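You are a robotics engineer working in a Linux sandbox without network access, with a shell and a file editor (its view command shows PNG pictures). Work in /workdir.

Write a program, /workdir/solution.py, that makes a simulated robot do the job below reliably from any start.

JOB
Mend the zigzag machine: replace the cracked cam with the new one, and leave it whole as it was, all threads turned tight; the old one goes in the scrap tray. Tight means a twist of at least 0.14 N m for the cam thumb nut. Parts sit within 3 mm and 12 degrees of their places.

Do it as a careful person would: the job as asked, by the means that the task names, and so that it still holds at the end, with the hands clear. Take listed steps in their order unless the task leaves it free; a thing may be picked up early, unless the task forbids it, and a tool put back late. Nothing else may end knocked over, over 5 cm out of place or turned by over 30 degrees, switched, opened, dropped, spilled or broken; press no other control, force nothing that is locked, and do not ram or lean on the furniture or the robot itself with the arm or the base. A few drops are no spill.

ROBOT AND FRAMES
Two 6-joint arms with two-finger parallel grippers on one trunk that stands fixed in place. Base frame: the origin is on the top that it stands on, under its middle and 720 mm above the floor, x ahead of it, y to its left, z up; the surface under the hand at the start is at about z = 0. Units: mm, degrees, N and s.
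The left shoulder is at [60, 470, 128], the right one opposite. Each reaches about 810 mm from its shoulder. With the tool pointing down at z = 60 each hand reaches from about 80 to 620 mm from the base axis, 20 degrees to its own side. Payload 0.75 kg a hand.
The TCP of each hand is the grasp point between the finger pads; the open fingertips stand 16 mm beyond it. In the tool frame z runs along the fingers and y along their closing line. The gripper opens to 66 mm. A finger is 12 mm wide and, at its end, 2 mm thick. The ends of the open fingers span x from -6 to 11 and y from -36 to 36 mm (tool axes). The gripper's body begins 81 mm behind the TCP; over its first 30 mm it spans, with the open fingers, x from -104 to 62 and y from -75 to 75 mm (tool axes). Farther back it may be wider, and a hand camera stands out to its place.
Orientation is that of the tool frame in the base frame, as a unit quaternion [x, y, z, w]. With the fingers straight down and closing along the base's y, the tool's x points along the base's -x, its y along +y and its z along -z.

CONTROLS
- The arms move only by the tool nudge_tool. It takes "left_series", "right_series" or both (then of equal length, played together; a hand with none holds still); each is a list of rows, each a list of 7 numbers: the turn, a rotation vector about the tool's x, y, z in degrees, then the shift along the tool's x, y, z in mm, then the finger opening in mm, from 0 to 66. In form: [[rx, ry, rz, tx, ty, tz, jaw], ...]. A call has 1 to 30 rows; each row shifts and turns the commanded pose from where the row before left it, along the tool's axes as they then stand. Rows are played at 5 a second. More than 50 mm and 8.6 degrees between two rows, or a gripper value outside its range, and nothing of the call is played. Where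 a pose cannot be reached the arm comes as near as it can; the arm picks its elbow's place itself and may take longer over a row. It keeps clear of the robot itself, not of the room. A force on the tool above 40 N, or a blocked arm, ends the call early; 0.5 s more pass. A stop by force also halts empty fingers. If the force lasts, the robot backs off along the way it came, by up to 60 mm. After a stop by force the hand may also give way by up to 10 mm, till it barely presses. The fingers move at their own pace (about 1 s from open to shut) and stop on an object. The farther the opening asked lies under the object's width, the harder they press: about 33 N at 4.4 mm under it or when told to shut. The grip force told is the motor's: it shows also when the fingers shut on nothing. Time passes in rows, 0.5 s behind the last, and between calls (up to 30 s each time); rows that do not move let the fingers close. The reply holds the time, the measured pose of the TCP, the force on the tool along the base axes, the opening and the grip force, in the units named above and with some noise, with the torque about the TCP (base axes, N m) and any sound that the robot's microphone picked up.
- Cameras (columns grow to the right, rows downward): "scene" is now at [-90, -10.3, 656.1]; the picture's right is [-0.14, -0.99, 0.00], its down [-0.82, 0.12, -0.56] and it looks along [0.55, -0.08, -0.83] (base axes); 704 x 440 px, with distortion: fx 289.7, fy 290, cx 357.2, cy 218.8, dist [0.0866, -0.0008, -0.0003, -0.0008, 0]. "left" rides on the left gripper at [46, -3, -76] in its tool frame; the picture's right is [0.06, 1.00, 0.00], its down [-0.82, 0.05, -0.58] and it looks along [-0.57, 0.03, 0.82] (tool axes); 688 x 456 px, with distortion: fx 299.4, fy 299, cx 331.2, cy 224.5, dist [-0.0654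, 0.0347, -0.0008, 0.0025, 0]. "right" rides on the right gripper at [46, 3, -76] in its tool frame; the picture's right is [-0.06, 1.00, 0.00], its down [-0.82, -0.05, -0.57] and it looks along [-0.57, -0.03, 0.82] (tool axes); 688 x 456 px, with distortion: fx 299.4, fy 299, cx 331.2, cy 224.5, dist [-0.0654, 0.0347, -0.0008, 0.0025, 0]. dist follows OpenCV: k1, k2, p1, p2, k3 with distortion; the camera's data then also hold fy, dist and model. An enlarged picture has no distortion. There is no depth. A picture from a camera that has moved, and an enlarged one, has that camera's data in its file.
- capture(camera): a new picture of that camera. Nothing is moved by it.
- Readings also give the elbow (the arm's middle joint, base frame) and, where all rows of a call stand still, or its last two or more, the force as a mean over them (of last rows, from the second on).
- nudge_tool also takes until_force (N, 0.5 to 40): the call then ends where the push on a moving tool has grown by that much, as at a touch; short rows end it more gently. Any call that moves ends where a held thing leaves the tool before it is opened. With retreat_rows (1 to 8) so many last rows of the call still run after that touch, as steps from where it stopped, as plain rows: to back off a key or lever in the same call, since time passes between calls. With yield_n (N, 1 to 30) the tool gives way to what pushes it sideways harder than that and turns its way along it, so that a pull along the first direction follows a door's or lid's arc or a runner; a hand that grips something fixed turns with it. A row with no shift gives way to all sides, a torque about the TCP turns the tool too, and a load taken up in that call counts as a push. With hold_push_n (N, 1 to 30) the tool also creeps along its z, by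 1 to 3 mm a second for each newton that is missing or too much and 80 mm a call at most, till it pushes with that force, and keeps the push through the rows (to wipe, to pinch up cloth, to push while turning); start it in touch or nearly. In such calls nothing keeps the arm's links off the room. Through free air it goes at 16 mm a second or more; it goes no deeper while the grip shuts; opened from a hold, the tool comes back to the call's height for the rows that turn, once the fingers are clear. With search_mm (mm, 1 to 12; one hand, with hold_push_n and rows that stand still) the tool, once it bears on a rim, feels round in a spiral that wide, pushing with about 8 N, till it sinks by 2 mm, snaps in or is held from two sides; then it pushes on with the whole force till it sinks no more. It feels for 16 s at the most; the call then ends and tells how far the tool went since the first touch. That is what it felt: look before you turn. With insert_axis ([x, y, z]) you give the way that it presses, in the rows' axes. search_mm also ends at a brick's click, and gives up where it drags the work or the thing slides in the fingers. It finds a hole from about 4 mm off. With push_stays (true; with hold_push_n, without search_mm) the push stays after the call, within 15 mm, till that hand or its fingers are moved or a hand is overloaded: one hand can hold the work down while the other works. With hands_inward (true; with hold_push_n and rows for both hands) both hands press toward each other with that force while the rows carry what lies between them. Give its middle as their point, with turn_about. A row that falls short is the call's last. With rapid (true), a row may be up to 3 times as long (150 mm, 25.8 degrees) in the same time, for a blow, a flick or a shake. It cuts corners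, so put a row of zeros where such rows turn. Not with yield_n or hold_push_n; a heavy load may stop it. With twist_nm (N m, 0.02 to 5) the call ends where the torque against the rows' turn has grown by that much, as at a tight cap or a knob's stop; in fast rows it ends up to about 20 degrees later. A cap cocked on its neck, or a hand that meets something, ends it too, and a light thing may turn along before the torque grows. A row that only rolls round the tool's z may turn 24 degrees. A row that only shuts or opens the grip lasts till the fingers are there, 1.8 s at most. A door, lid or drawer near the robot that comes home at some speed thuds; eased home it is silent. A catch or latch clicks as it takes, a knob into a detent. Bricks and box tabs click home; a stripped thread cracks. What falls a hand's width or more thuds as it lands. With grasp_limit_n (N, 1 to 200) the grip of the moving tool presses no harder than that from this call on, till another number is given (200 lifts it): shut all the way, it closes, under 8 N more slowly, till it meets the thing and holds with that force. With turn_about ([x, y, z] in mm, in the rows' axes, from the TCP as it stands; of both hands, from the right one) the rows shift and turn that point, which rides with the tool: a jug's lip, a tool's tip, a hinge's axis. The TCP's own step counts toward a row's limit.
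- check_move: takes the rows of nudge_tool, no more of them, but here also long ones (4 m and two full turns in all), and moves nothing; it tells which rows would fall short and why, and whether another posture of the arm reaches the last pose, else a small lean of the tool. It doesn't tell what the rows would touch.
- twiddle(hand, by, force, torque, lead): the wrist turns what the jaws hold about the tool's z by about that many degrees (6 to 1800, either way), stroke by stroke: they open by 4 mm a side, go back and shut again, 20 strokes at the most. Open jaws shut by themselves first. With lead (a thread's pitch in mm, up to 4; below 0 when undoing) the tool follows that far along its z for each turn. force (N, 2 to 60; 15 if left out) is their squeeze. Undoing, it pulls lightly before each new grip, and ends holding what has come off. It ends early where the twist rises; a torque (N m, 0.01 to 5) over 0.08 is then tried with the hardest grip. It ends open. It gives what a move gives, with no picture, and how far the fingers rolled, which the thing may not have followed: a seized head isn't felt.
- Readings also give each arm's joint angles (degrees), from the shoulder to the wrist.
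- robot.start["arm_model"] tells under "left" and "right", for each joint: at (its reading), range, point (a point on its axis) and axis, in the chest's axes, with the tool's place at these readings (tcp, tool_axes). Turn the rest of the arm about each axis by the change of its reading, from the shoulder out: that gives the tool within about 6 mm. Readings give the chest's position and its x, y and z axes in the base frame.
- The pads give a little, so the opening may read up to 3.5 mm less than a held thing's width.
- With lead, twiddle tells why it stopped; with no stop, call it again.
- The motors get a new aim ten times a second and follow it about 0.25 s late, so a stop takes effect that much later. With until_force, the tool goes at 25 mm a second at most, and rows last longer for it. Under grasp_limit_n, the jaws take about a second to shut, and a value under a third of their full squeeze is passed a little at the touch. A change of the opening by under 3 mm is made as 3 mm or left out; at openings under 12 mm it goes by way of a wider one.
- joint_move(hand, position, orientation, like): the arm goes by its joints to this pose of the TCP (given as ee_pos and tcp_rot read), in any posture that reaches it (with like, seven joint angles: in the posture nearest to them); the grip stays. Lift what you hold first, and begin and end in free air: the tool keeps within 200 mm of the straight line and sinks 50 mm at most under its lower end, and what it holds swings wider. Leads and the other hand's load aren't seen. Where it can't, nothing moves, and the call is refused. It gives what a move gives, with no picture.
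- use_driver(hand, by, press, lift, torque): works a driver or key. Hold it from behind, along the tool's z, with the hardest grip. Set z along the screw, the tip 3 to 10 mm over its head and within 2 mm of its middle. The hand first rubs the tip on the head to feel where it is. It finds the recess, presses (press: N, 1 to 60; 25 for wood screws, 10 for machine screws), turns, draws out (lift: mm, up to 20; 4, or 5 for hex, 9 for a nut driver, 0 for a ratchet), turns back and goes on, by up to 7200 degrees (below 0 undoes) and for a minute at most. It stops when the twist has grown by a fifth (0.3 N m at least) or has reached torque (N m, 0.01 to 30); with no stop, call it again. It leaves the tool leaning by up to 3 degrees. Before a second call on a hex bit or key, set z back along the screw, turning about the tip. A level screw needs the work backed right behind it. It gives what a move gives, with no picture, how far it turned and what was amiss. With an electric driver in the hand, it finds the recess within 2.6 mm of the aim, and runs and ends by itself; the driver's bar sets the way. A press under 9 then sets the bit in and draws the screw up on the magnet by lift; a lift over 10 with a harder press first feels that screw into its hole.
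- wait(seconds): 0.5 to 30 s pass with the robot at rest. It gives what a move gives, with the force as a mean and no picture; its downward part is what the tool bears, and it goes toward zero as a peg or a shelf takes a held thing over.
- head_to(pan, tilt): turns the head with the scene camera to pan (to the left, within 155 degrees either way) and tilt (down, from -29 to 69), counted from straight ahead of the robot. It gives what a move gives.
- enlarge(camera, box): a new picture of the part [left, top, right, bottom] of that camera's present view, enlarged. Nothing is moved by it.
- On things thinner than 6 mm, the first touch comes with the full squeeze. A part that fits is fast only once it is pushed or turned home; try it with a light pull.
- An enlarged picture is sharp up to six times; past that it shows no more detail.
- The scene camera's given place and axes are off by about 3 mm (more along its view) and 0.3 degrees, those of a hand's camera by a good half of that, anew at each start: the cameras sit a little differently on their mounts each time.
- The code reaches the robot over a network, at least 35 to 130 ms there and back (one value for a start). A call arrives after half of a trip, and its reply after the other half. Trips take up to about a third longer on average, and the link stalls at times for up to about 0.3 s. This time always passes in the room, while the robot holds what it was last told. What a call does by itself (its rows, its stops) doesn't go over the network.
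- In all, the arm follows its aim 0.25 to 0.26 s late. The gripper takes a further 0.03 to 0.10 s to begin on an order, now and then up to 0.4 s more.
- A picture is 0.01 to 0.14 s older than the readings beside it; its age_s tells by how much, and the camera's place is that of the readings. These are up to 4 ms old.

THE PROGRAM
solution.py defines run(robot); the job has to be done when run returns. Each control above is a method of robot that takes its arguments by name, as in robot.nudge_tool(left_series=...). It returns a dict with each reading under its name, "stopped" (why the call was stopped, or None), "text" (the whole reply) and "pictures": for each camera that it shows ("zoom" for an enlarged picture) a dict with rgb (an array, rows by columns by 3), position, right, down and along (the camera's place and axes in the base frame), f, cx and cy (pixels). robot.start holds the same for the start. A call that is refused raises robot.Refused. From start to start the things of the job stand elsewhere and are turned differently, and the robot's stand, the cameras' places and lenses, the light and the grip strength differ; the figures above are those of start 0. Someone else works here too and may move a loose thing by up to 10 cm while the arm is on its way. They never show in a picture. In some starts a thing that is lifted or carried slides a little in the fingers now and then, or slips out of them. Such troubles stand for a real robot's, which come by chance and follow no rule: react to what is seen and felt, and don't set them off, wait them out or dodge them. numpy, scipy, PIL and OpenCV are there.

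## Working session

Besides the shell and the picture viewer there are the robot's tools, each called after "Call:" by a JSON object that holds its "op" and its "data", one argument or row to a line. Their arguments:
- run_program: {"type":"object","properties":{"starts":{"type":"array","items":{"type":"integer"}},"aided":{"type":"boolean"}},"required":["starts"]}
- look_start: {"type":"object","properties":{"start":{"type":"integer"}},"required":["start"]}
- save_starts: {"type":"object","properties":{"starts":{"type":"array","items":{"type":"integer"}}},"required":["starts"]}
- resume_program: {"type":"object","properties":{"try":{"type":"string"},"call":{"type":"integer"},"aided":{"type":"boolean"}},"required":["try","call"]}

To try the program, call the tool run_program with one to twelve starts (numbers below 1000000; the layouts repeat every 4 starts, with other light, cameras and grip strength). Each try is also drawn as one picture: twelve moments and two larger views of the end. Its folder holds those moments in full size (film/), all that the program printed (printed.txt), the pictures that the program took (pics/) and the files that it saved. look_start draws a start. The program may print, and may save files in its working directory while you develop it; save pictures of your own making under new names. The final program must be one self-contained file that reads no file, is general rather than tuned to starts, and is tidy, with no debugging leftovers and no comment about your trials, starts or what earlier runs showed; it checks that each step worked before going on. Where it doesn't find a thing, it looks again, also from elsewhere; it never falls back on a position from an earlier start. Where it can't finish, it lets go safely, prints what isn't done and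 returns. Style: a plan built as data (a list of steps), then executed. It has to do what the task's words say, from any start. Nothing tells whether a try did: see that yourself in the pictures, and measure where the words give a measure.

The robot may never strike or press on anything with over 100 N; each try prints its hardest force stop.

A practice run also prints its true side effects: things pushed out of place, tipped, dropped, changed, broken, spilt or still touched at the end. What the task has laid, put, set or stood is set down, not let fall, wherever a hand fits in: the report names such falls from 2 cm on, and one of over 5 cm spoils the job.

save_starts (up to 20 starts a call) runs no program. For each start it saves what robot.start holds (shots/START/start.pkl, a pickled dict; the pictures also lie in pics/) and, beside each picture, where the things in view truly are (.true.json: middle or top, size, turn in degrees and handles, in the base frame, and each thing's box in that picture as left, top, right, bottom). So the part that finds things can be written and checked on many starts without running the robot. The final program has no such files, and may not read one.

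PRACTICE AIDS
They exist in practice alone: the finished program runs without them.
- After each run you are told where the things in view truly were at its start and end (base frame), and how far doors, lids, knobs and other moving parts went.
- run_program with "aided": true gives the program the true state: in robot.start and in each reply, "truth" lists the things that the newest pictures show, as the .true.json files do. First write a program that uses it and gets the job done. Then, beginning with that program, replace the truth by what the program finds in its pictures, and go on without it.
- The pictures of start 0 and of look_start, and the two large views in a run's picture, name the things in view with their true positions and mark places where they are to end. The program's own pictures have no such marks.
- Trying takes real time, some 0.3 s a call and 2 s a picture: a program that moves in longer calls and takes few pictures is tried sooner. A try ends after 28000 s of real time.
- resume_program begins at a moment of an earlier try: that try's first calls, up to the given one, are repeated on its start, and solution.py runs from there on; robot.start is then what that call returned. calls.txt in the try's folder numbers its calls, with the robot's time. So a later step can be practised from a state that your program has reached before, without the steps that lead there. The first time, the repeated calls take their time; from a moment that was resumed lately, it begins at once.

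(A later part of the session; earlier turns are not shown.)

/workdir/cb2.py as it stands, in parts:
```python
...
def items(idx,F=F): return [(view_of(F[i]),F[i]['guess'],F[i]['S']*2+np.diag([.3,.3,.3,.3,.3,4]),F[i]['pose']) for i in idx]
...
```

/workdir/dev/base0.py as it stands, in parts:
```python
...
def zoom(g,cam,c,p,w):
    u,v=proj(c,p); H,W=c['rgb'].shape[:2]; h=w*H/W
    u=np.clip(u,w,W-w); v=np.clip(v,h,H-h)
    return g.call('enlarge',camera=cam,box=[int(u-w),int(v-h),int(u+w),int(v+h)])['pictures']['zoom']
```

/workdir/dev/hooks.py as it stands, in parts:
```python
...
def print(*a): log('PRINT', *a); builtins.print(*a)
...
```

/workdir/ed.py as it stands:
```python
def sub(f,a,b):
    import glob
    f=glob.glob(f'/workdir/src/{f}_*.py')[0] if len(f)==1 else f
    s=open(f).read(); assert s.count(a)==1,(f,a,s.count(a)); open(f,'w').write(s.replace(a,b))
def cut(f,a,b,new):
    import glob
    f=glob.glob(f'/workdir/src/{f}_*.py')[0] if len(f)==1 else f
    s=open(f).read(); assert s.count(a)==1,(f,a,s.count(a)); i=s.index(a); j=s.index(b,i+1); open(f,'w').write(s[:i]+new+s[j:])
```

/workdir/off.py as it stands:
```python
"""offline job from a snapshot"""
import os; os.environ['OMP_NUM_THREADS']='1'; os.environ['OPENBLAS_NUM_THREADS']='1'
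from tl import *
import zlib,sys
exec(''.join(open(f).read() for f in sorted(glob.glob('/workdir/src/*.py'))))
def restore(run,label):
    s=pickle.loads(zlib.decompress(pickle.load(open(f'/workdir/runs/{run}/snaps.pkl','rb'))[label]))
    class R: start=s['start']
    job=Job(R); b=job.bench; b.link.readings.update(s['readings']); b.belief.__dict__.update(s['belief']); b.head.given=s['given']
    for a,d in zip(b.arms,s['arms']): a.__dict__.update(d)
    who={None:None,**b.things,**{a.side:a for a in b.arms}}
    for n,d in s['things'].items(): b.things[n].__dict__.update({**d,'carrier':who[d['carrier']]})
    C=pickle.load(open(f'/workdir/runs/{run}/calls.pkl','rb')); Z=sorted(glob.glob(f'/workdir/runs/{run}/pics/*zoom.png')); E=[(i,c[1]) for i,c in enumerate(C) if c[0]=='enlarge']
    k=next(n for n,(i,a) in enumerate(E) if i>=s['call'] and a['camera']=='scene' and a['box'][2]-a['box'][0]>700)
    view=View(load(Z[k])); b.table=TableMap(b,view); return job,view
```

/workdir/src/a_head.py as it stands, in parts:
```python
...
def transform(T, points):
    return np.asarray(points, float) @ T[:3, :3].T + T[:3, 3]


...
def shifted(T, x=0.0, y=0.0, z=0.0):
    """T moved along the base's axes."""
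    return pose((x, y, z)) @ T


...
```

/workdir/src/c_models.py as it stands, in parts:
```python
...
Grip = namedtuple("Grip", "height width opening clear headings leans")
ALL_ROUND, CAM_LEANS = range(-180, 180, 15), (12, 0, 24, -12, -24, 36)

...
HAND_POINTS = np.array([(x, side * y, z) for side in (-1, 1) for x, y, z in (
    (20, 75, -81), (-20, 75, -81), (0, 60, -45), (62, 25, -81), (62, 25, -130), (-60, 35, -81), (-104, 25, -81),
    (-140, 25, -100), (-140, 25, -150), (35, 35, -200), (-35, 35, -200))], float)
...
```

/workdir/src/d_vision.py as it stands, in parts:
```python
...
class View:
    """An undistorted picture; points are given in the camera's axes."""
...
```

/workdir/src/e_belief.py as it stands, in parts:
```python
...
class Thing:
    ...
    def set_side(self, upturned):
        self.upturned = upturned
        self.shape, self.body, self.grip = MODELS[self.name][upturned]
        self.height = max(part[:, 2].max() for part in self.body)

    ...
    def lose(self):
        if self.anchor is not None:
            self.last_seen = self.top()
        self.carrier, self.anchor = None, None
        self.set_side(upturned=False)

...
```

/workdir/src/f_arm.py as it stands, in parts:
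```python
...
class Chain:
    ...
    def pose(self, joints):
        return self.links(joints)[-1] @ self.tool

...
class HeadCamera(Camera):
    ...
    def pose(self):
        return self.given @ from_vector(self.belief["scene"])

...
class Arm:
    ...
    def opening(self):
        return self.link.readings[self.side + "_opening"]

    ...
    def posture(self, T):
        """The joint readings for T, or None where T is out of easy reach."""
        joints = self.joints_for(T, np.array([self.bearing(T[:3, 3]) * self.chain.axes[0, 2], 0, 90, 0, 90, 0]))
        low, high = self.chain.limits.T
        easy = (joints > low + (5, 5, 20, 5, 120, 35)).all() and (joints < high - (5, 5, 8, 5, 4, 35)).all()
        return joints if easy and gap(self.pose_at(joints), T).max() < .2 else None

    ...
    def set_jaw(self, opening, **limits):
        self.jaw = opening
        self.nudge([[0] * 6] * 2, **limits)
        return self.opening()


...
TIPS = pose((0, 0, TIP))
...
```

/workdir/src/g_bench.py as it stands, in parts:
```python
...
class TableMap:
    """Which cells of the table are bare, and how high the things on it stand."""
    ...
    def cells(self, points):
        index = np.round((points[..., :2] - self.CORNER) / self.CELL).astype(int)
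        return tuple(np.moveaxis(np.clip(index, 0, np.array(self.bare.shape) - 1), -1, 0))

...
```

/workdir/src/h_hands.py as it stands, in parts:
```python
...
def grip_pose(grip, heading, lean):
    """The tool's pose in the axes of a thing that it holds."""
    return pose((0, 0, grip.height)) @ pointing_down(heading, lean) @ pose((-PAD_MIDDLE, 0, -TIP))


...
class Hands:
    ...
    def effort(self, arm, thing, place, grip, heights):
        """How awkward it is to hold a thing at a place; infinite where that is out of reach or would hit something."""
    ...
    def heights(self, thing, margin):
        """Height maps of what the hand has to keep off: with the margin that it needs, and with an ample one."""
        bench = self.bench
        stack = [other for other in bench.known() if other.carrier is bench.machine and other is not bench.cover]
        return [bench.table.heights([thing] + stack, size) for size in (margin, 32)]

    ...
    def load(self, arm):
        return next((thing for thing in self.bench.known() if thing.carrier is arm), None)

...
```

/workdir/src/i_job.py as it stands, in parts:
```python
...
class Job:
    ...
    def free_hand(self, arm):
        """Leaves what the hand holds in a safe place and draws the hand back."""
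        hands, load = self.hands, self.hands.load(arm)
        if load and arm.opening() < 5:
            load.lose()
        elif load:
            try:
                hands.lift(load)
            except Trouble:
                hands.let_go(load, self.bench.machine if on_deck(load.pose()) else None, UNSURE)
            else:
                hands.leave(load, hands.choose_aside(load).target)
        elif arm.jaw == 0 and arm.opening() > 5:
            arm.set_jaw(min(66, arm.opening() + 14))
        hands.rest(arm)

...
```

Call:
{"op": "run_program", "data": {
  "starts": [13,14,15,16,17,18,19,20,21,22,23,24],
  "aided": true
}}

```text
start 13: the program ran to its end; ended at 1050 s after 720 calls; force stops 0; side effects: none; picture: runs/055_start13/film.png
truly, at the start (base frame, mm): new cam middle [165.0, 320.0, 8.0], turned -65.0 degrees; top cover middle [195.0, 57.0, 230.0], turned -90.0 degrees; scrap tray top [145.0, -260.0, 4.0], turned -90.0 degrees; leaflet middle [425.0, -315.0, 133.0], turned -81.0 degrees; fabric bolt middle [360.0, -800.0, 203.0], turned -91.0 degrees; scrap tray middle [145.0, -260.0, 13.0], turned -90.0 degrees
truly, at the end (base frame, mm): top cover middle [195.0, 58.0, 230.0], turned -90.0 degrees; cracked cam middle [149.0, -256.0, 12.0], turned -111.0 degrees; scrap tray top [145.0, -260.0, 4.0], turned -90.0 degrees; leaflet middle [425.0, -315.0, 133.0], turned -81.0 degrees; fabric bolt middle [360.0, -800.0, 203.0], turned -91.0 degrees; scrap tray middle [145.0, -260.0, 13.0], turned -90.0 degrees
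take the scallop cam off: DROPPED at [233. 104. 284.]
fit the new cam: DROPPED at [191.  71. 282.]
fit the new cam: the new cam lay upside down
put the scallop cam back: the scallop cam is not where it was
put the scallop cam back: the scallop cam lay upside down
the nut holds a twist of 0.23 N m
Done: the new cam is in, the machine is whole and the cracked cam lies in the tray.

start 14: the program ran to its end; ended at 453 s after 383 calls; force stops 0; side effects: none; picture: runs/055_start14/film.png
truly, at the start (base frame, mm): new cam middle [165.0, 320.0, 8.0], turned -65.0 degrees; top cover middle [195.0, 57.0, 230.0], turned -90.0 degrees; scrap tray top [145.0, -260.0, 4.0], turned -90.0 degrees; leaflet middle [464.0, -315.0, 133.0], turned -74.0 degrees; fabric bolt middle [360.0, -800.0, 203.0], turned -91.0 degrees; scrap tray middle [145.0, -260.0, 13.0], turned -90.0 degrees
truly, at the end (base frame, mm): new cam middle [195.0, 5.0, 209.0], turned -90.0 degrees; scallop cam middle [597.0, 86.0, 8.0], turned -61.0 degrees; top cover middle [535.0, 428.0, 40.0], turned -75.0 degrees; cam thumb nut middle [373.0, 376.0, 6.0], turned 106.0 degrees; cracked cam middle [149.0, -258.0, 12.0], turned -112.0 degrees; scrap tray top [145.0, -260.0, 4.0], turned -90.0 degrees; leaflet middle [464.0, -315.0, 133.0], turned -74.0 degrees; fabric bolt middle [360.0, -800.0, 203.0], turned -91.0 degrees; scrap tray middle [145.0, -260.0, 13.0], turned -90.0 degrees
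take the scallop cam off: DROPPED at [235. 173. 286.]
lay the cracked cam in the scrap tray: DROPPED at [179. -79. 282.]
put the scallop cam back: no hand can bring the scallop cam to a free place
put the scallop cam back: no hand can bring the scallop cam to a free place
put the scallop cam back: no hand can bring the scallop cam to a free place
put the scallop cam back: no hand can bring the scallop cam to a free place
put the scallop cam back: no hand can bring the scallop cam to a free place
put the scallop cam back: no hand can bring the scallop cam to a free place
put the scallop cam back: no hand can bring the scallop cam to a free place
put the scallop cam back: no hand can bring the scallop cam to a free place
Not done: put the scallop cam back; screw the thumb nut on tight; put the cover back; see that the cracked cam still lies in the tray.

start 15: the program ran to its end; ended at 1242 s after 821 calls; force stops 1, the hardest at 40 N; side effects: none; picture: runs/055_start15/film.png
truly, at the start (base frame, mm): new cam middle [165.0, 320.0, 8.0], turned -65.0 degrees; top cover middle [195.0, 57.0, 230.0], turned -90.0 degrees; scrap tray top [145.0, -260.0, 4.0], turned -90.0 degrees; leaflet middle [427.0, -336.0, 133.0], turned -93.0 degrees; fabric bolt middle [360.0, -800.0, 203.0], turned -91.0 degrees; scrap tray middle [145.0, -260.0, 13.0], turned -90.0 degrees
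truly, at the end (base frame, mm): top cover middle [195.0, 58.0, 230.0], turned -90.0 degrees; cracked cam middle [148.0, -256.0, 12.0], turned -111.0 degrees; scrap tray top [145.0, -260.0, 4.0], turned -90.0 degrees; leaflet middle [427.0, -336.0, 133.0], turned -93.0 degrees; fabric bolt middle [360.0, -800.0, 203.0], turned -91.0 degrees; scrap tray middle [145.0, -260.0, 13.0], turned -90.0 degrees
take the scallop cam off: DROPPED at [240. 194. 286.]
lay the cracked cam in the scrap tray: the right arm was stopped: stopped in row 6 (right hand): the held thing left the tool; the commanded pose is now the measured one
fit the new cam: the new cam is not where it was
fit the new cam: DROPPED at [195. 151. 282.]
fit the new cam: the new cam lay upside down
put the scallop cam back: the scallop cam lay upside down
the nut holds a twist of 0.30 N m
Done: the new cam is in, the machine is whole and the cracked cam lies in the tray.

start 16: the program ran to its end; ended at 782 s after 674 calls; force stops 0; side effects: none; picture: runs/055_start16/film.png
truly, at the start (base frame, mm): new cam middle [165.0, 320.0, 8.0], turned -65.0 degrees; top cover middle [195.0, 57.0, 230.0], turned -90.0 degrees; scrap tray top [145.0, -260.0, 4.0], turned -90.0 degrees; leaflet middle [411.0, -307.0, 133.0], turned -86.0 degrees; fabric bolt middle [360.0, -800.0, 203.0], turned -91.0 degrees; scrap tray middle [145.0, -260.0, 13.0], turned -90.0 degrees
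truly, at the end (base frame, mm): top cover middle [195.0, 57.0, 230.0], turned -90.0 degrees; cracked cam middle [148.0, -257.0, 12.0], turned -111.0 degrees; scrap tray top [145.0, -260.0, 4.0], turned -90.0 degrees; leaflet middle [411.0, -307.0, 133.0], turned -86.0 degrees; fabric bolt middle [360.0, -800.0, 203.0], turned -91.0 degrees; scrap tray middle [145.0, -260.0, 13.0], turned -90.0 degrees
take the scallop cam off: DROPPED at [228. 101. 284.]
fit the new cam: DROPPED at [186. 124. 282.]
the nut holds a twist of 0.25 N m
Done: the new cam is in, the machine is whole and the cracked cam lies in the tray.

start 17: the program ran to its end; ended at 1178 s after 756 calls; force stops 0; side effects: none; picture: runs/055_start17/film.png
truly, at the start (base frame, mm): new cam middle [165.0, 320.0, 8.0], turned -65.0 degrees; top cover middle [195.0, 57.0, 230.0], turned -90.0 degrees; scrap tray top [145.0, -260.0, 4.0], turned -90.0 degrees; leaflet middle [425.0, -315.0, 133.0], turned -81.0 degrees; fabric bolt middle [360.0, -800.0, 203.0], turned -91.0 degrees; scrap tray middle [145.0, -260.0, 13.0], turned -90.0 degrees
truly, at the end (base frame, mm): new cam middle [277.0, -155.0, 8.0], turned 24.0 degrees; scallop cam middle [336.0, 476.0, 8.0], turned -30.0 degrees; top cover middle [513.0, 442.0, 40.0], turned -60.0 degrees; cam thumb nut middle [367.0, 380.0, 6.0], turned -164.0 degrees; cracked cam middle [148.0, -256.0, 12.0], turned -111.0 degrees; scrap tray top [145.0, -260.0, 4.0], turned -90.0 degrees; leaflet middle [425.0, -315.0, 133.0], turned -82.0 degrees; fabric bolt middle [360.0, -800.0, 203.0], turned -91.0 degrees; scrap tray middle [145.0, -260.0, 13.0], turned -90.0 degrees
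take the scallop cam off: DROPPED at [225. 103. 282.]
fit the new cam: DROPPED at [196.  22. 281.]
fit the new cam: no hand can bring the new cam to a free place
fit the new cam: no hand can bring the new cam to a free place
fit the new cam: no hand can bring the new cam to a free place
fit the new cam: no hand can bring the new cam to a free place
fit the new cam: no hand can bring the new cam to a free place
fit the new cam: no hand can bring the new cam to a free place
fit the new cam: no hand can bring the new cam to a free place
Not done: fit the new cam; put the scallop cam back; screw the thumb nut on tight; put the cover back; see that the cracked cam still lies in the tray.

start 18: the program ran to its end; ended at 818 s after 575 calls; force stops 0; side effects: none; picture: runs/055_start18/film.png
truly, at the start (base frame, mm): new cam middle [165.0, 320.0, 8.0], turned -65.0 degrees; top cover middle [195.0, 57.0, 230.0], turned -90.0 degrees; scrap tray top [145.0, -260.0, 4.0], turned -90.0 degrees; leaflet middle [464.0, -315.0, 133.0], turned -74.0 degrees; fabric bolt middle [360.0, -800.0, 203.0], turned -91.0 degrees; scrap tray middle [145.0, -260.0, 13.0], turned -90.0 degrees
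truly, at the end (base frame, mm): top cover middle [195.0, 57.0, 230.0], turned -90.0 degrees; cracked cam middle [151.0, -257.0, 12.0], turned -111.0 degrees; scrap tray top [145.0, -260.0, 4.0], turned -90.0 degrees; leaflet middle [464.0, -315.0, 133.0], turned -74.0 degrees; fabric bolt middle [360.0, -800.0, 203.0], turned -91.0 degrees; scrap tray middle [145.0, -260.0, 13.0], turned -90.0 degrees
take the scallop cam off: DROPPED at [235. 137. 286.]
fit the new cam: DROPPED at [185.  90. 280.]
the nut holds a twist of 0.24 N m
Done: the new cam is in, the machine is whole and the cracked cam lies in the tray.

start 19: the program ran to its end; ended at 1667 s after 896 calls; force stops 0; side effects: none; picture: runs/055_start19/film.png
truly, at the start (base frame, mm): new cam middle [165.0, 320.0, 8.0], turned -65.0 degrees; top cover middle [195.0, 57.0, 230.0], turned -90.0 degrees; scrap tray top [145.0, -260.0, 4.0], turned -90.0 degrees; leaflet middle [427.0, -336.0, 133.0], turned -93.0 degrees; fabric bolt middle [360.0, -800.0, 203.0], turned -91.0 degrees; scrap tray middle [145.0, -260.0, 13.0], turned -90.0 degrees
truly, at the end (base frame, mm): new cam middle [165.0, 320.0, 8.0], turned -65.0 degrees; scallop cam middle [-31.0, 109.0, 8.0], turned -8.0 degrees; top cover middle [509.0, 446.0, 40.0], turned -59.0 degrees; cam thumb nut middle [364.0, 381.0, 6.0], turned 105.0 degrees; cracked cam middle [195.0, 5.0, 209.0], turned -90.0 degrees; scrap tray top [145.0, -260.0, 4.0], turned -90.0 degrees; leaflet middle [427.0, -336.0, 133.0], turned -93.0 degrees; fabric bolt middle [360.0, -800.0, 203.0], turned -91.0 degrees; scrap tray middle [145.0, -260.0, 13.0], turned -90.0 degrees
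take the scallop cam off: DROPPED at [218.  82. 281.]
take the scallop cam off: the scallop cam is nowhere to be seen
take the scallop cam off: the scallop cam is nowhere to be seen
take the scallop cam off: the scallop cam is nowhere to be seen
take the scallop cam off: the scallop cam is nowhere to be seen
take the scallop cam off: the scallop cam is nowhere to be seen
take the scallop cam off: the scallop cam is nowhere to be seen
take the scallop cam off: the scallop cam is nowhere to be seen
Not done: take the scallop cam off; lay the cracked cam in the scrap tray; fit the new cam; put the scallop cam back; screw the thumb nut on tight; put the cover back; see that the cracked cam still lies in the tray.

start 20: the program ran to its end; ended at 2056 s after 1080 calls; force stops 0; side effects: zz cam on the floor; picture: runs/055_start20/film.png
truly, at the start (base frame, mm): new cam middle [165.0, 320.0, 8.0], turned -65.0 degrees; top cover middle [195.0, 57.0, 230.0], turned -90.0 degrees; scrap tray top [145.0, -260.0, 4.0], turned -90.0 degrees; leaflet middle [411.0, -307.0, 133.0], turned -86.0 degrees; fabric bolt middle [360.0, -800.0, 203.0], turned -91.0 degrees; scrap tray middle [145.0, -260.0, 13.0], turned -90.0 degrees
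truly, at the end (base frame, mm): top cover middle [513.0, 447.0, 40.0], turned -61.0 degrees; cam thumb nut middle [362.0, 384.0, 6.0], turned 101.0 degrees; cracked cam middle [148.0, -255.0, 12.0], turned -111.0 degrees; scrap tray top [145.0, -260.0, 4.0], turned -90.0 degrees; leaflet middle [411.0, -307.0, 133.0], turned -86.0 degrees; fabric bolt middle [360.0, -800.0, 203.0], turned -91.0 degrees; scrap tray middle [145.0, -260.0, 13.0], turned -90.0 degrees
take the scallop cam off: DROPPED at [242. 159. 284.]
fit the new cam: the new cam is not where it was
fit the new cam: DROPPED at [147. 118. 281.]
fit the new cam: the new cam is nowhere to be seen
fit the new cam: the new cam is nowhere to be seen
fit the new cam: the new cam is nowhere to be seen
fit the new cam: the new cam is nowhere to be seen
fit the new cam: the new cam is nowhere to be seen
fit the new cam: the new cam is nowhere to be seen
Not done: fit the new cam; put the scallop cam back; screw the thumb nut on tight; put the cover back; see that the cracked cam still lies in the tray.

start 21: the program ran to its end; ended at 774 s after 570 calls; force stops 0; side effects: none; picture: runs/055_start21/film.png
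truly, at the start (base frame, mm): new cam middle [165.0, 320.0, 8.0], turned -65.0 degrees; top cover middle [195.0, 57.0, 230.0], turned -90.0 degrees; scrap tray top [145.0, -260.0, 4.0], turned -90.0 degrees; leaflet middle [425.0, -315.0, 133.0], turned -81.0 degrees; fabric bolt middle [360.0, -800.0, 203.0], turned -91.0 degrees; scrap tray middle [145.0, -260.0, 13.0], turned -90.0 degrees
truly, at the end (base frame, mm): top cover middle [195.0, 58.0, 230.0], turned -90.0 degrees; cracked cam middle [148.0, -256.0, 12.0], turned -111.0 degrees; scrap tray top [145.0, -260.0, 4.0], turned -90.0 degrees; leaflet middle [425.0, -315.0, 133.0], turned -81.0 degrees; fabric bolt middle [360.0, -800.0, 203.0], turned -91.0 degrees; scrap tray middle [145.0, -260.0, 13.0], turned -90.0 degrees
take the scallop cam off: DROPPED at [232. 121. 284.]
fit the new cam: DROPPED at [192.  56. 281.]
the nut holds a twist of 0.28 N m
Done: the new cam is in, the machine is whole and the cracked cam lies in the tray.

start 22: the program ran to its end; ended at 478 s after 404 calls; force stops 0; side effects: none; picture: runs/055_start22/film.png
truly, at the start (base frame, mm): new cam middle [165.0, 320.0, 8.0], turned -65.0 degrees; top cover middle [195.0, 57.0, 230.0], turned -90.0 degrees; scrap tray top [145.0, -260.0, 4.0], turned -90.0 degrees; leaflet middle [464.0, -315.0, 133.0], turned -74.0 degrees; fabric bolt middle [360.0, -800.0, 203.0], turned -91.0 degrees; scrap tray middle [145.0, -260.0, 13.0], turned -90.0 degrees
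truly, at the end (base frame, mm): new cam middle [195.0, 5.0, 209.0], turned -90.0 degrees; scallop cam middle [624.0, 199.0, 8.0], turned -93.0 degrees; top cover middle [515.0, 442.0, 40.0], turned -60.0 degrees; cam thumb nut middle [369.0, 379.0, 6.0], turned 106.0 degrees; cracked cam middle [151.0, -259.0, 12.0], turned -112.0 degrees; scrap tray top [145.0, -260.0, 4.0], turned -90.0 degrees; leaflet middle [464.0, -315.0, 133.0], turned -74.0 degrees; fabric bolt middle [360.0, -800.0, 203.0], turned -91.0 degrees; scrap tray middle [145.0, -260.0, 13.0], turned -90.0 degrees
take the scallop cam off: DROPPED at [240. 198. 285.]
fit the new cam: the new cam is not where it was
fit the new cam: DROPPED at [173.  99. 282.]
put the scallop cam back: no hand can bring the scallop cam to a free place
put the scallop cam back: no hand can bring the scallop cam to a free place
put the scallop cam back: no hand can bring the scallop cam to a free place
put the scallop cam back: no hand can bring the scallop cam to a free place
put the scallop cam back: no hand can bring the scallop cam to a free place
put the scallop cam back: no hand can bring the scallop cam to a free place
put the scallop cam back: no hand can bring the scallop cam to a free place
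put the scallop cam back: no hand can bring the scallop cam to a free place
Not done: put the scallop cam back; screw the thumb nut on tight; put the cover back; see that the cracked cam still lies in the tray.

start 23: the program ran to its end; ended at 951 s after 775 calls; force stops 0; side effects: none; picture: runs/055_start23/film.png
truly, at the start (base frame, mm): new cam middle [165.0, 320.0, 8.0], turned -65.0 degrees; top cover middle [195.0, 57.0, 230.0], turned -90.0 degrees; scrap tray top [145.0, -260.0, 4.0], turned -90.0 degrees; leaflet middle [427.0, -336.0, 133.0], turned -93.0 degrees; fabric bolt middle [360.0, -800.0, 203.0], turned -91.0 degrees; scrap tray middle [145.0, -260.0, 13.0], turned -90.0 degrees
truly, at the end (base frame, mm): top cover middle [195.0, 57.0, 230.0], turned -90.0 degrees; cracked cam middle [148.0, -255.0, 12.0], turned -91.0 degrees; scrap tray top [145.0, -260.0, 4.0], turned -90.0 degrees; leaflet middle [427.0, -336.0, 133.0], turned -93.0 degrees; fabric bolt middle [360.0, -800.0, 203.0], turned -91.0 degrees; scrap tray middle [145.0, -260.0, 13.0], turned -90.0 degrees
take the scallop cam off: DROPPED at [228. 193. 286.]
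fit the new cam: DROPPED at [183.  88. 283.]
put the scallop cam back: the scallop cam lay upside down
put the scallop cam back: the scallop cam is not where it was
the nut holds a twist of 0.29 N m
Done: the new cam is in, the machine is whole and the cracked cam lies in the tray.

start 24: the program ran to its end; ended at 1161 s after 851 calls; force stops 0; side effects: none; picture: runs/055_start24/film.png
truly, at the start (base frame, mm): new cam middle [165.0, 320.0, 8.0], turned -65.0 degrees; top cover middle [195.0, 57.0, 230.0], turned -90.0 degrees; scrap tray top [145.0, -260.0, 4.0], turned -90.0 degrees; leaflet middle [411.0, -307.0, 133.0], turned -86.0 degrees; fabric bolt middle [360.0, -800.0, 203.0], turned -91.0 degrees; scrap tray middle [145.0, -260.0, 13.0], turned -90.0 degrees
truly, at the end (base frame, mm): top cover middle [195.0, 57.0, 230.0], turned -90.0 degrees; cracked cam middle [147.0, -258.0, 12.0], turned -111.0 degrees; scrap tray top [145.0, -260.0, 4.0], turned -90.0 degrees; leaflet middle [411.0, -307.0, 133.0], turned -86.0 degrees; fabric bolt middle [360.0, -800.0, 203.0], turned -91.0 degrees; scrap tray middle [145.0, -260.0, 13.0], turned -90.0 degrees
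take the scallop cam off: DROPPED at [235. 118. 283.]
take the scallop cam off: the fingers do not get round the scallop cam
take the scallop cam off: the fingers do not get round the scallop cam
fit the new cam: DROPPED at [187. 104. 280.]
fit the new cam: the new cam lay upside down
put the scallop cam back: the scallop cam lay upside down
the nut holds a twist of 0.28 N m
Done: the new cam is in, the machine is whole and the cracked cam lies in the tray.
```

```bash
cd /workdir && grep -n -B8 -A10 "STOPPED.*force\|STOPPED.*40" runs/055_start15/log.txt | cut -c1-250 | head -60; for k in 14 17 22; do echo == $k; grep -E "PRINT|cam by scene: ok" runs/055_start$k/log.txt | tail -3 | cut -c1-250; done
```

```text
257-[281]   see#160 machine by right: ok  sup 0.95 n 55 step [ 0.   0.1  0.2  0.1  0.1 -0. ] m2 0.2 -> [195.6   6.1   0.2] yaw 0.1 tilt 0.1 
258-[282]   see#161 cracked cam by right: ok  sup 0.89 n 32 step [ 0.  -0.  -0.   0.1  0.  -0. ] m2 0.1 -> [195.3   5.6 201.9] yaw 0.2 tilt 0.3 TRUE [195.0, 5.0, 209.0] yaw 0.0 tilt 0 z [201.0, 217.0]
259-[283]   r set_jaw t=428 tips [195.9   8.1 210.4] [0] {} -> 24.4 T [-0.09, 0.06, -0.12] q [75 19 66  0 81  0] F [2.0, 8.4, 3.1] jaw 24.4/32.9
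260-[284]   see#162 cracked cam by right: ok  sup 0.93 n 27 step [-0.  -0.4 -0.3 -0.2 -0.2 -0.6] m2 0.4 -> [195.5   5.5 201.9] yaw -0.4 tilt 0.4 TRUE [195.0, 5.0, 209.0] yaw -1.0 tilt 0 z [201.0, 217.0]
261-[285] STOPPED nudge_tool stopped in row 6 (right hand): the held thing left the tool; the commanded pose is now the measured one
262-[285] NOTE nudge_tool {} | stopped in row 6 (right hand): the held thing left the tool; the commanded pose is now the measured one
263-[285] PRINT lay the cracked cam in the scrap tray: the right arm was stopped: stopped in row 6 (right hand): the held thing left the tool; the commanded pose is now the measured one
264-[286]   r glide t=433 tips [195.4   7.  235.4] miss [ -0.3  -0.5 -25.2] [-3.3  0.9  0.1] q [75 23 54  1 93  0] F [-5.3, -18.2, -30.2] jaw 5.3/32.6
265:[287] STOPPED nudge_tool stopped in row 7 (right hand): the force on the tool passed its limit at 40 N (the readings are from after the stop); the commanded pose is now the measured one
266-[287] NOTE nudge_tool {} | stopped in row 7 (right hand): the force on the tool passed its limit at 40 N (the readings are from after the stop); the commanded pose is now the measured one
267-[288]   r glide t=436 tips [194.9   5.5 247.3] miss [-0.  -0.2 -0.9] [-0.2  0.   0.1] q [75 23 52  1 95  0] F [0.6, 1.3, 5.2] jaw 0.0/25.6
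268-[289]   r set_jaw t=438 tips [195.3   5.7 246.4] [37] {} -> 37.1 T [0.08, 0.02, 0.07] q [75 23 52  1 95  0] F [-0.8, -2.3, 0.8] jaw 37.1/0.1
269-[290]   r glide t=440 tips [195.6   4.9 272.4] miss [ 0.2 -0.8 -8.4] [-0.9  0.1  0. ] q [ 75  27  40   0 104   0] F [-4.2, -16.7, -10.4] jaw 37.1/0.1
270-[291]   r glide t=446 tips [ 298.4 -467.   307.3] miss [-1.8  3.6  0.1] [-1.  -0.   0.3] q [  2 -20  92  -1 107   2] F [-2.7, 1.3, -4.1] jaw 37.1/0.1
271-[292] === STEP 4 lay the cracked cam in the scrap tray t 447.3 cpu 157
272-[292] === SNAP s6 call 292
273-[293]   see#163 machine by scene: ok  sup 1.00 n 92 step [ 0.  -0.   0.   0.1  0.1  0. ] m2 1.2 -> [195.7   6.2   0.2] yaw 0.0 tilt 0.1 
274-[294]   see#164 cover by scene: ok  sup 0.91 n 103 step [ 0.2  0.  -0.1 -0.  -0.  -0. ] m2 0.1 -> [515.7 448.   -0.5] yaw 30.1 tilt 0.1 TRUE [514.0, 445.0, 40.0] yaw 30.0 tilt 0 z [0.0, 80.0]
275-[295]   see#165 nut by scene: ok  sup 0.95 n 42 step [-0. -0.  0. -0. -0. -0.] m2 0.0 -> [368.7 383.9   0. ] yaw 60.1 tilt 0.1 TRUE [367.0, 382.0, 6.0] yaw 147.0 tilt 0 z [0.0, 12.0]
== 14
[382]   see#187 scallop cam by scene: ok  sup 1.00 n 61 step [ 0.  0.  0. -0. -0.  0.] m2 0.0 -> [595.6  90.3  -0. ] yaw 28.7 tilt 0.1 TRUE [597.0, 86.0, 8.0] yaw 29.0 tilt 0 z [0.0, 16.0]
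[383] PRINT put the scallop cam back: no hand can bring the scallop cam to a free place
[383] PRINT Not done: put the scallop cam back; screw the thumb nut on tight; put the cover back; see that the cracked cam still lies in the tray.
== 17
[753]   see#751 new cam by scene: ok  sup 1.00 n 30 step [-0.1 -0.   0.   0.  -0.   2.5] m2 0.1 -> [ 280.3 -153.3    0. ] yaw -105.5 tilt 0.0 TRUE [277.0, -155.0, 8.0] yaw 114.0 tilt 180 z [0.0, 16.0]
[756] PRINT fit the new cam: no hand can bring the new cam to a free place
[756] PRINT Not done: fit the new cam; put the scallop cam back; screw the thumb nut on tight; put the cover back; see that the cracked cam still lies in the tray.
== 22
[403]   see#189 scallop cam by scene: ok  sup 0.98 n 60 step [-0.  -0.   0.   0.  -0.  -0.1] m2 0.0 -> [623.7 203.3   0.3] yaw -2.5 tilt 0.2 TRUE [624.0, 199.0, 8.0] yaw -3.0 tilt 0 z [0.0, 16.0]
[404] PRINT put the scallop cam back: no hand can bring the scallop cam to a free place
[404] PRINT Not done: put the scallop cam back; screw the thumb nut on tight; put the cover back; see that the cracked cam still lies in the tray.
```

```bash
cd /workdir && python3 - <<'E'
import pickle
C=pickle.load(open('runs/055_start15/calls.pkl','rb'))
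for c in C[283:287]: print(c[0], c[2].get('right_opening'), c[2].get('stopped'))
E
cat > /tmp/why.py <<'E'
import sys; sys.path.insert(0,'/workdir')
from off import *
import collections
def restore2(run):
    S=pickle.load(open(f'/workdir/runs/{run}/snaps.pkl','rb')); label=[l for l in S if l.startswith('s')][-1]
    s=pickle.loads(zlib.decompress(S[label]))
    job,view=restore(run,label)
    for n,d in s['things'].items(): job.bench.things[n].set_side(d['upturned'])
    Z=sorted(glob.glob(f'/workdir/runs/{run}/pics/*zoom.png')); view=View(load(Z[-1])); job.bench.table=TableMap(job.bench,view)
    return job,view
if __name__=='__main__':
  for run,name in (('055_start14','scallop cam'),('055_start22','scallop cam'),('055_start17','new cam')):
    job,view=restore2(run); b=job.bench; h=job.hands; th=b.things[name]; H=h.heights(th,8); print(run,th.pose()[:3,3].round(),th.upturned)
    for arm in b.arms:
      for lean in (0,12,24,36,48,60,-12,-24):
        why=collections.Counter()
        for hd in th.grip.headings:
            T=th.pose()@grip_pose(th.grip,hd,lean); tips=(T@TIPS)[:3,3]; r=np.linalg.norm(tips[:2]-arm.shoulder[:2])
            hand=np.vstack([tips+s*(transform(T,HAND_POINTS)-tips) for s in (.5,.75,1)])
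            j=arm.posture(T)
            if j is None or abs(j[5])>120 or arm.posture(shifted(T,z=20)) is None: why['posture']+=1
            elif (hand[:,2]<H[0][b.table.cells(hand)]+10).any(): why['hand']+=1
            elif np.isinf(h.effort(arm,th,th.pose(),grip_pose(th.grip,hd,lean),H)): why['radius/forearm']+=1
            else: why['ok']+=1
        if set(why)!={'posture'}: print('  ',arm.side,round(r),lean,dict(why))
    cv2.imwrite(f'/tmp/{run}.png',np.hstack([cv2.resize(view.rgb[...,::-1].astype('u1'),(704,440)),cv2.resize(np.dstack([b.table.bare*200,H[0]*.9,b.table.unknown*255]).astype('u1')[::-1,::-1],(707,440),interpolation=0)]))
  cv2.imwrite('/tmp/t.png',np.vstack([cv2.imread(f'/tmp/055_start{k}.png') for k in (14,22,17)]))
E
python3 /tmp/why.py
```

```text
enlarge None None
nudge_tool 5.3 stopped in row 6 (right hand): the held thing left the tool; the commanded pose is now the measured one
nudge_tool 5.3 None
nudge_tool 0.0 stopped in row 7 (right hand): the force on the tool passed its limit at 40 N (the readings are from after the stop); the commanded pose is now the measured one
055_start14 [596.  90.  -0.] False
   left 655 24 {'posture': 18, 'hand': 6}
   left 655 36 {'posture': 16, 'hand': 8}
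   left 655 48 {'posture': 18, 'hand': 3, 'ok': 3}
   left 655 60 {'posture': 19, 'hand': 5}
055_start22 [624. 203.   0.] False
   left 620 12 {'posture': 18, 'hand': 6}
   left 621 24 {'posture': 14, 'hand': 10}
   left 621 36 {'posture': 14, 'hand': 10}
   left 621 48 {'posture': 16, 'hand': 4, 'ok': 4}
   left 622 60 {'posture': 18, 'hand': 6}
   left 621 -24 {'posture': 20, 'hand': 4}
055_start17 [ 280. -153.    0.] True
   left 659 24 {'posture': 19, 'hand': 5}
   left 659 36 {'posture': 17, 'hand': 7}
   left 660 48 {'posture': 18, 'hand': 6}
   left 660 60 {'posture': 18, 'hand': 6}
   right 389 0 {'hand': 16, 'posture': 8}
   right 389 12 {'hand': 14, 'posture': 10}
   right 389 24 {'hand': 12, 'posture': 12}
   right 388 36 {'hand': 8, 'posture': 16}
   right 389 -12 {'hand': 18, 'posture': 6}
   right 389 -24 {'hand': 20, 'posture': 4}
```

View /tmp/t.png

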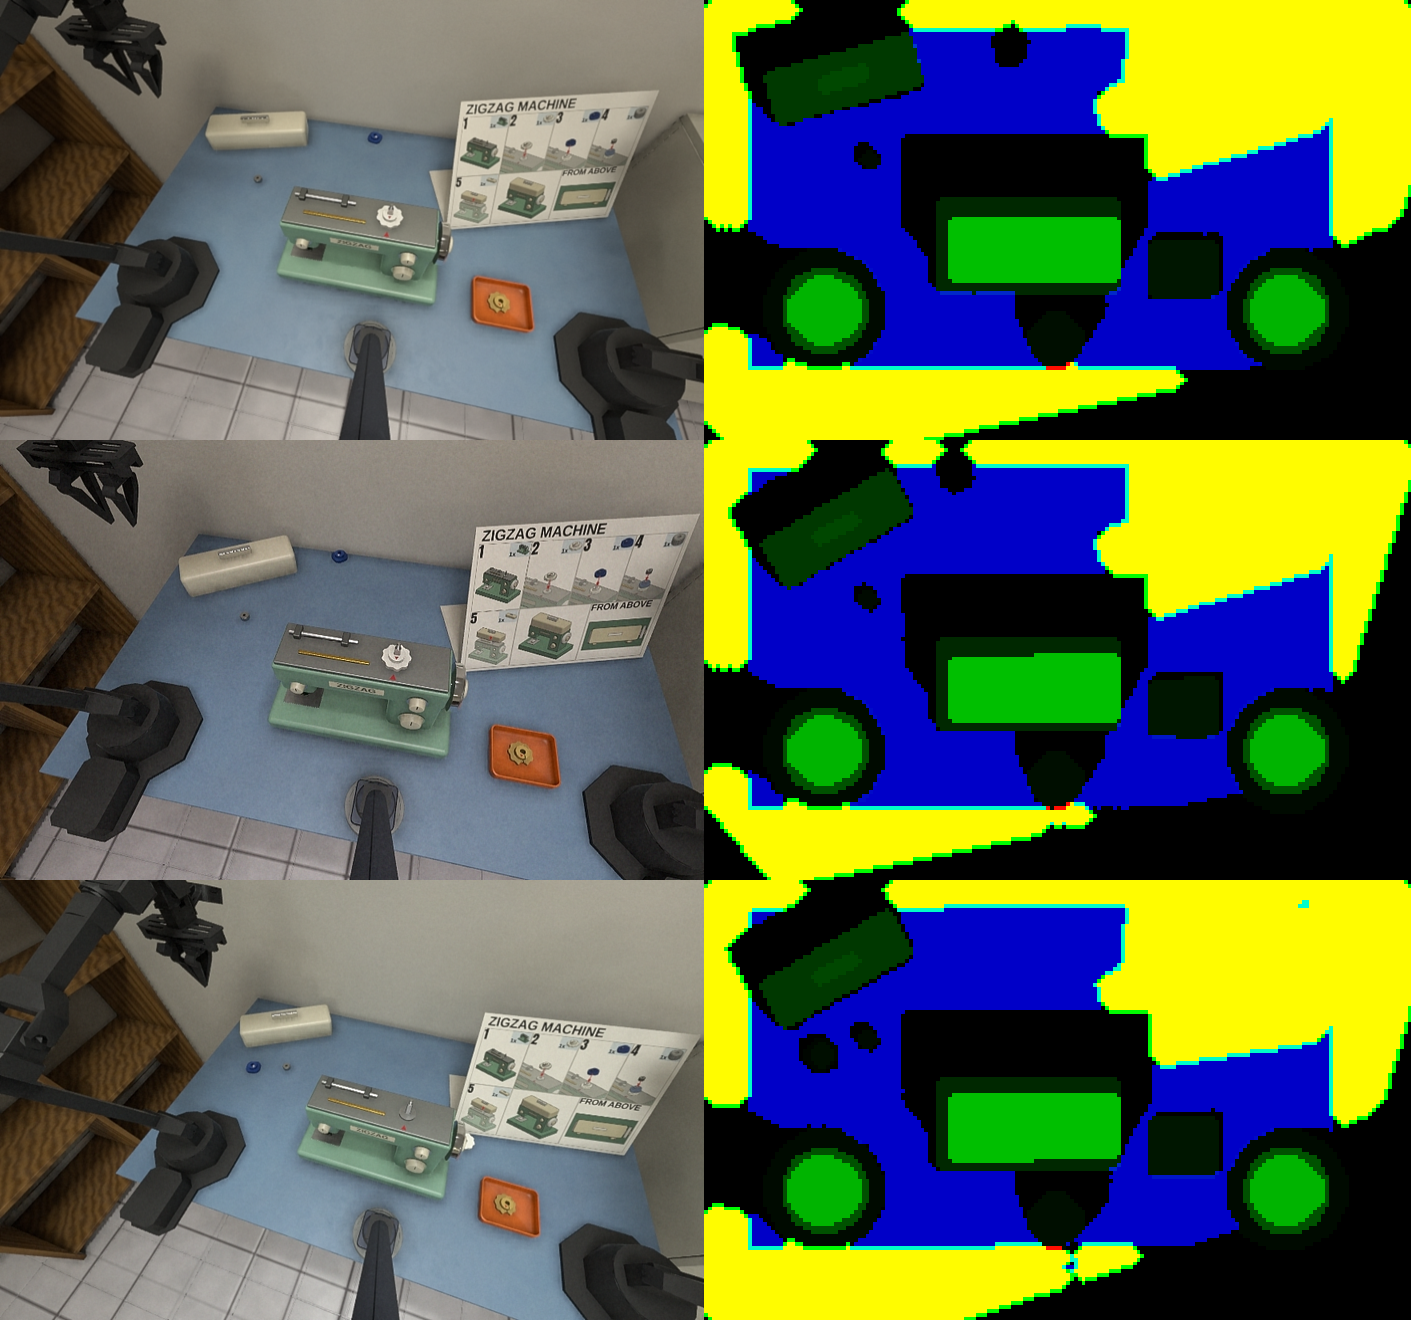

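```bash
cd /workdir && python3 - <<'E'
import sys; sys.path.insert(0,'/workdir')
from ed import *
sub('c', "(12, 0, 24, -12, -24, 36)", "(12, 0, 24, -12, -24, 36, 48)")
sub('i', """        if load and arm.opening() < 5:
            load.lose()
        elif load:
            try:""", """        if load and arm.set_jaw(0) < load.grip.width / 2:  # the fingers are empty, or have shut on the spindle
            load.lose()
        if hands.load(arm):
            try:""")
sub('i', "        elif arm.jaw == 0 and arm.opening() > 5:", "        elif arm.jaw == 0 and arm.opening() > 2:")
E
grep -n -E "PRINT|SHADE|scallop cam by" runs/055_start19/log.txt | awk '/DROPPED/{f=1} f' | head -30 | cut -c1-230; ls runs/055_start19/pics | tail -3; python3 - <<'E'
import pickle
C=pickle.load(open('/workdir/runs/055_start19/calls.pkl','rb'))
k=-1
for i,c in enumerate(C):
    if c[0]=='enlarge': k+=1
    if 160<i<260 and c[0] in('enlarge','head_to'): print(i,k,c[1])
E
```

```text
184:[187] PRINT take the scallop cam off: DROPPED at [218.  82. 281.]
193:[195]   see#56 scallop cam by scene: BAD sup 0.34 n 19 step [-3.9 -0.1 -5.9 -0.9 -0.8 -0.3] m2 8.3  
194:[196]   see#57 scallop cam by scene: BAD sup 0.32 n 19 step [ 0.7  0.6 -0.4  0.3 -0.6  3.8] m2 0.8  
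195:[199] SHADE 0.18
196:[200] SHADE -0.05
197:[201] SHADE -0.03
198:[202] SHADE -0.03
199:[204] SHADE -0.65
200:[205] SHADE -0.65
201:[206] SHADE -0.65
202:[207] SHADE -0.65
203:[209] SHADE -0.05
204:[210] SHADE -0.05
205:[211] SHADE -0.05
206:[212] SHADE -0.05
207:[216] SHADE 0.17
208:[217] SHADE -0.03
209:[218] SHADE 0.04
210:[219] SHADE 0.17
211:[221] SHADE 0.01
212:[222] SHADE 0.01
213:[223] SHADE 0.0
214:[224] SHADE 0.13
215:[230] SHADE -0.03
216:[231] SHADE -0.04
217:[232] SHADE 0.13
218:[233] SHADE -0.03
219:[235] SHADE -0.01
220:[236] SHADE 0.05
221:[237] SHADE 0.13
958_zoom.png
959_zoom.json
959_zoom.png
161 47 {'camera': 'scene', 'box': [179, 139, 296, 212]}
162 48 {'camera': 'scene', 'box': [173, 219, 291, 293]}
163 49 {'camera': 'scene', 'box': [453, 266, 610, 365]}
164 50 {'camera': 'scene', 'box': [339, 172, 457, 245]}
165 51 {'camera': 'scene', 'box': [0, 0, 704, 440]}
172 52 {'camera': 'left', 'box': [167, 0, 688, 345]}
173 53 {'camera': 'left', 'box': [200, 6, 476, 189]}
175 54 {'camera': 'left', 'box': [156, 0, 688, 353]}
176 55 {'camera': 'left', 'box': [195, 33, 488, 227]}
180 56 {'camera': 'left', 'box': [115, 0, 688, 380]}
181 57 {'camera': 'left', 'box': [183, 51, 495, 258]}
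183 58 {'camera': 'left', 'box': [170, 41, 512, 267]}
189 59 {'camera': 'scene', 'box': [245, 133, 476, 277]}
190 60 {'camera': 'scene', 'box': [149, 73, 306, 171]}
191 61 {'camera': 'scene', 'box': [179, 139, 297, 212]}
192 62 {'camera': 'scene', 'box': [173, 219, 291, 293]}
193 63 {'camera': 'scene', 'box': [453, 266, 610, 365]}
194 64 {'camera': 'scene', 'box': [339, 172, 457, 245]}
195 65 {'camera': 'scene', 'box': [340, 166, 459, 240]}
196 66 {'camera': 'scene', 'box': [199, 172, 485, 351]}
197 67 {'camera': 'scene', 'box': [23, 15, 704, 440]}
198 68 {'camera': 'scene', 'box': [249, 343, 367, 417]}
199 69 {'camera': 'scene', 'box': [570, 112, 687, 185]}
200 70 {'camera': 'scene', 'box': [567, 105, 684, 179]}
201 71 {'camera': 'scene', 'box': [486, 156, 603, 230]}
202 72 {'camera': 'scene', 'box': [455, 269, 605, 363]}
203 73 {'camera': 'scene', 'box': [449, 289, 571, 366]}
204 74 {'camera': 'scene', 'box': [450, 258, 567, 331]}
205 75 {'camera': 'scene', 'box': [488, 295, 612, 372]}
206 76 {'camera': 'scene', 'box': [449, 284, 571, 360]}
207 77 {'camera': 'scene', 'box': [238, 137, 479, 288]}
208 78 {'camera': 'scene', 'box': [254, 162, 389, 247]}
209 79 {'camera': 'scene', 'box': [242, 160, 377, 245]}
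210 80 {'camera': 'scene', 'box': [248, 161, 383, 246]}
211 81 {'camera': 'scene', 'box': [260, 163, 395, 248]}
212 81 {'pan': np.float64(38.00100479636519), 'tilt': np.float64(56.38009327222928)}
213 82 {'camera': 'scene', 'box': [0, 0, 704, 440]}
214 83 {'camera': 'scene', 'box': [173, 175, 596, 440]}
215 84 {'camera': 'scene', 'box': [295, 344, 413, 417]}
216 85 {'camera': 'scene', 'box': [347, 364, 468, 440]}
217 86 {'camera': 'scene', 'box': [361, 352, 478, 425]}
218 87 {'camera': 'scene', 'box': [298, 338, 415, 411]}
219 88 {'camera': 'scene', 'box': [106, 131, 456, 349]}
220 89 {'camera': 'scene', 'box': [210, 197, 327, 270]}
221 90 {'camera': 'scene', 'box': [191, 173, 308, 247]}
222 91 {'camera': 'scene', 'box': [193, 180, 310, 253]}
223 92 {'camera': 'scene', 'box': [180, 248, 297, 322]}
224 93 {'camera': 'scene', 'box': [309, 110, 625, 307]}
225 94 {'camera': 'scene', 'box': [240, 71, 499, 232]}
226 94 {'pan': np.float64(-42.39015347727374), 'tilt': np.float64(53.81142566213441)}
227 95 {'camera': 'scene', 'box': [0, 0, 704, 440]}
228 96 {'camera': 'scene', 'box': [236, 148, 588, 368]}
229 97 {'camera': 'scene', 'box': [371, 210, 489, 283]}
230 98 {'camera': 'scene', 'box': [386, 192, 504, 266]}
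231 99 {'camera': 'scene', 'box': [404, 258, 521, 331]}
232 100 {'camera': 'scene', 'box': [387, 184, 505, 257]}
233 101 {'camera': 'scene', 'box': [117, 198, 504, 440]}
234 102 {'camera': 'scene', 'box': [227, 367, 344, 440]}
235 103 {'camera': 'scene', 'box': [220, 367, 337, 440]}
236 104 {'camera': 'scene', 'box': [262, 218, 379, 291]}
237 105 {'camera': 'scene', 'box': [264, 263, 381, 336]}
238 106 {'camera': 'scene', 'box': [190, 93, 450, 256]}
239 107 {'camera': 'scene', 'box': [228, 149, 345, 222]}
240 108 {'camera': 'scene', 'box': [275, 122, 393, 195]}
241 109 {'camera': 'scene', 'box': [255, 156, 372, 229]}
242 110 {'camera': 'scene', 'box': [225, 144, 343, 218]}
243 111 {'camera': 'scene', 'box': [59, 136, 388, 342]}
244 112 {'camera': 'scene', 'box': [152, 136, 270, 209]}
245 113 {'camera': 'scene', 'box': [175, 132, 293, 205]}
246 114 {'camera': 'scene', 'box': [179, 126, 296, 199]}
247 115 {'camera': 'scene', 'box': [163, 133, 280, 206]}
248 115 {'pan': np.float64(17.5222286415444), 'tilt': np.float64(56.493716202553756)}
249 116 {'camera': 'scene', 'box': [0, 0, 704, 440]}
251 117 {'camera': 'left', 'box': [99, 0, 556, 303]}
252 118 {'camera': 'left', 'box': [84, 84, 359, 266]}
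253 119 {'camera': 'left', 'box': [85, 91, 361, 273]}
254 120 {'camera': 'left', 'box': [83, 77, 358, 259]}
255 121 {'camera': 'left', 'box': [91, 81, 366, 264]}
257 122 {'camera': 'left', 'box': [67, 0, 534, 309]}
258 123 {'camera': 'left', 'box': [84, 86, 360, 269]}
259 124 {'camera': 'left', 'box': [84, 94, 359, 276]}
```

```bash
cd /workdir && python3 - <<'E'
import cv2,glob,numpy as np
Z=sorted(glob.glob('runs/055_start19/pics/*zoom.png'))
cv2.imwrite('/tmp/t.png',np.vstack([np.hstack([cv2.resize(cv2.imread(Z[k]),(560,350)) for k in r]) for r in ((67,68),(83,85))]))
E
```

```text
(no output)
```

View /tmp/t.png

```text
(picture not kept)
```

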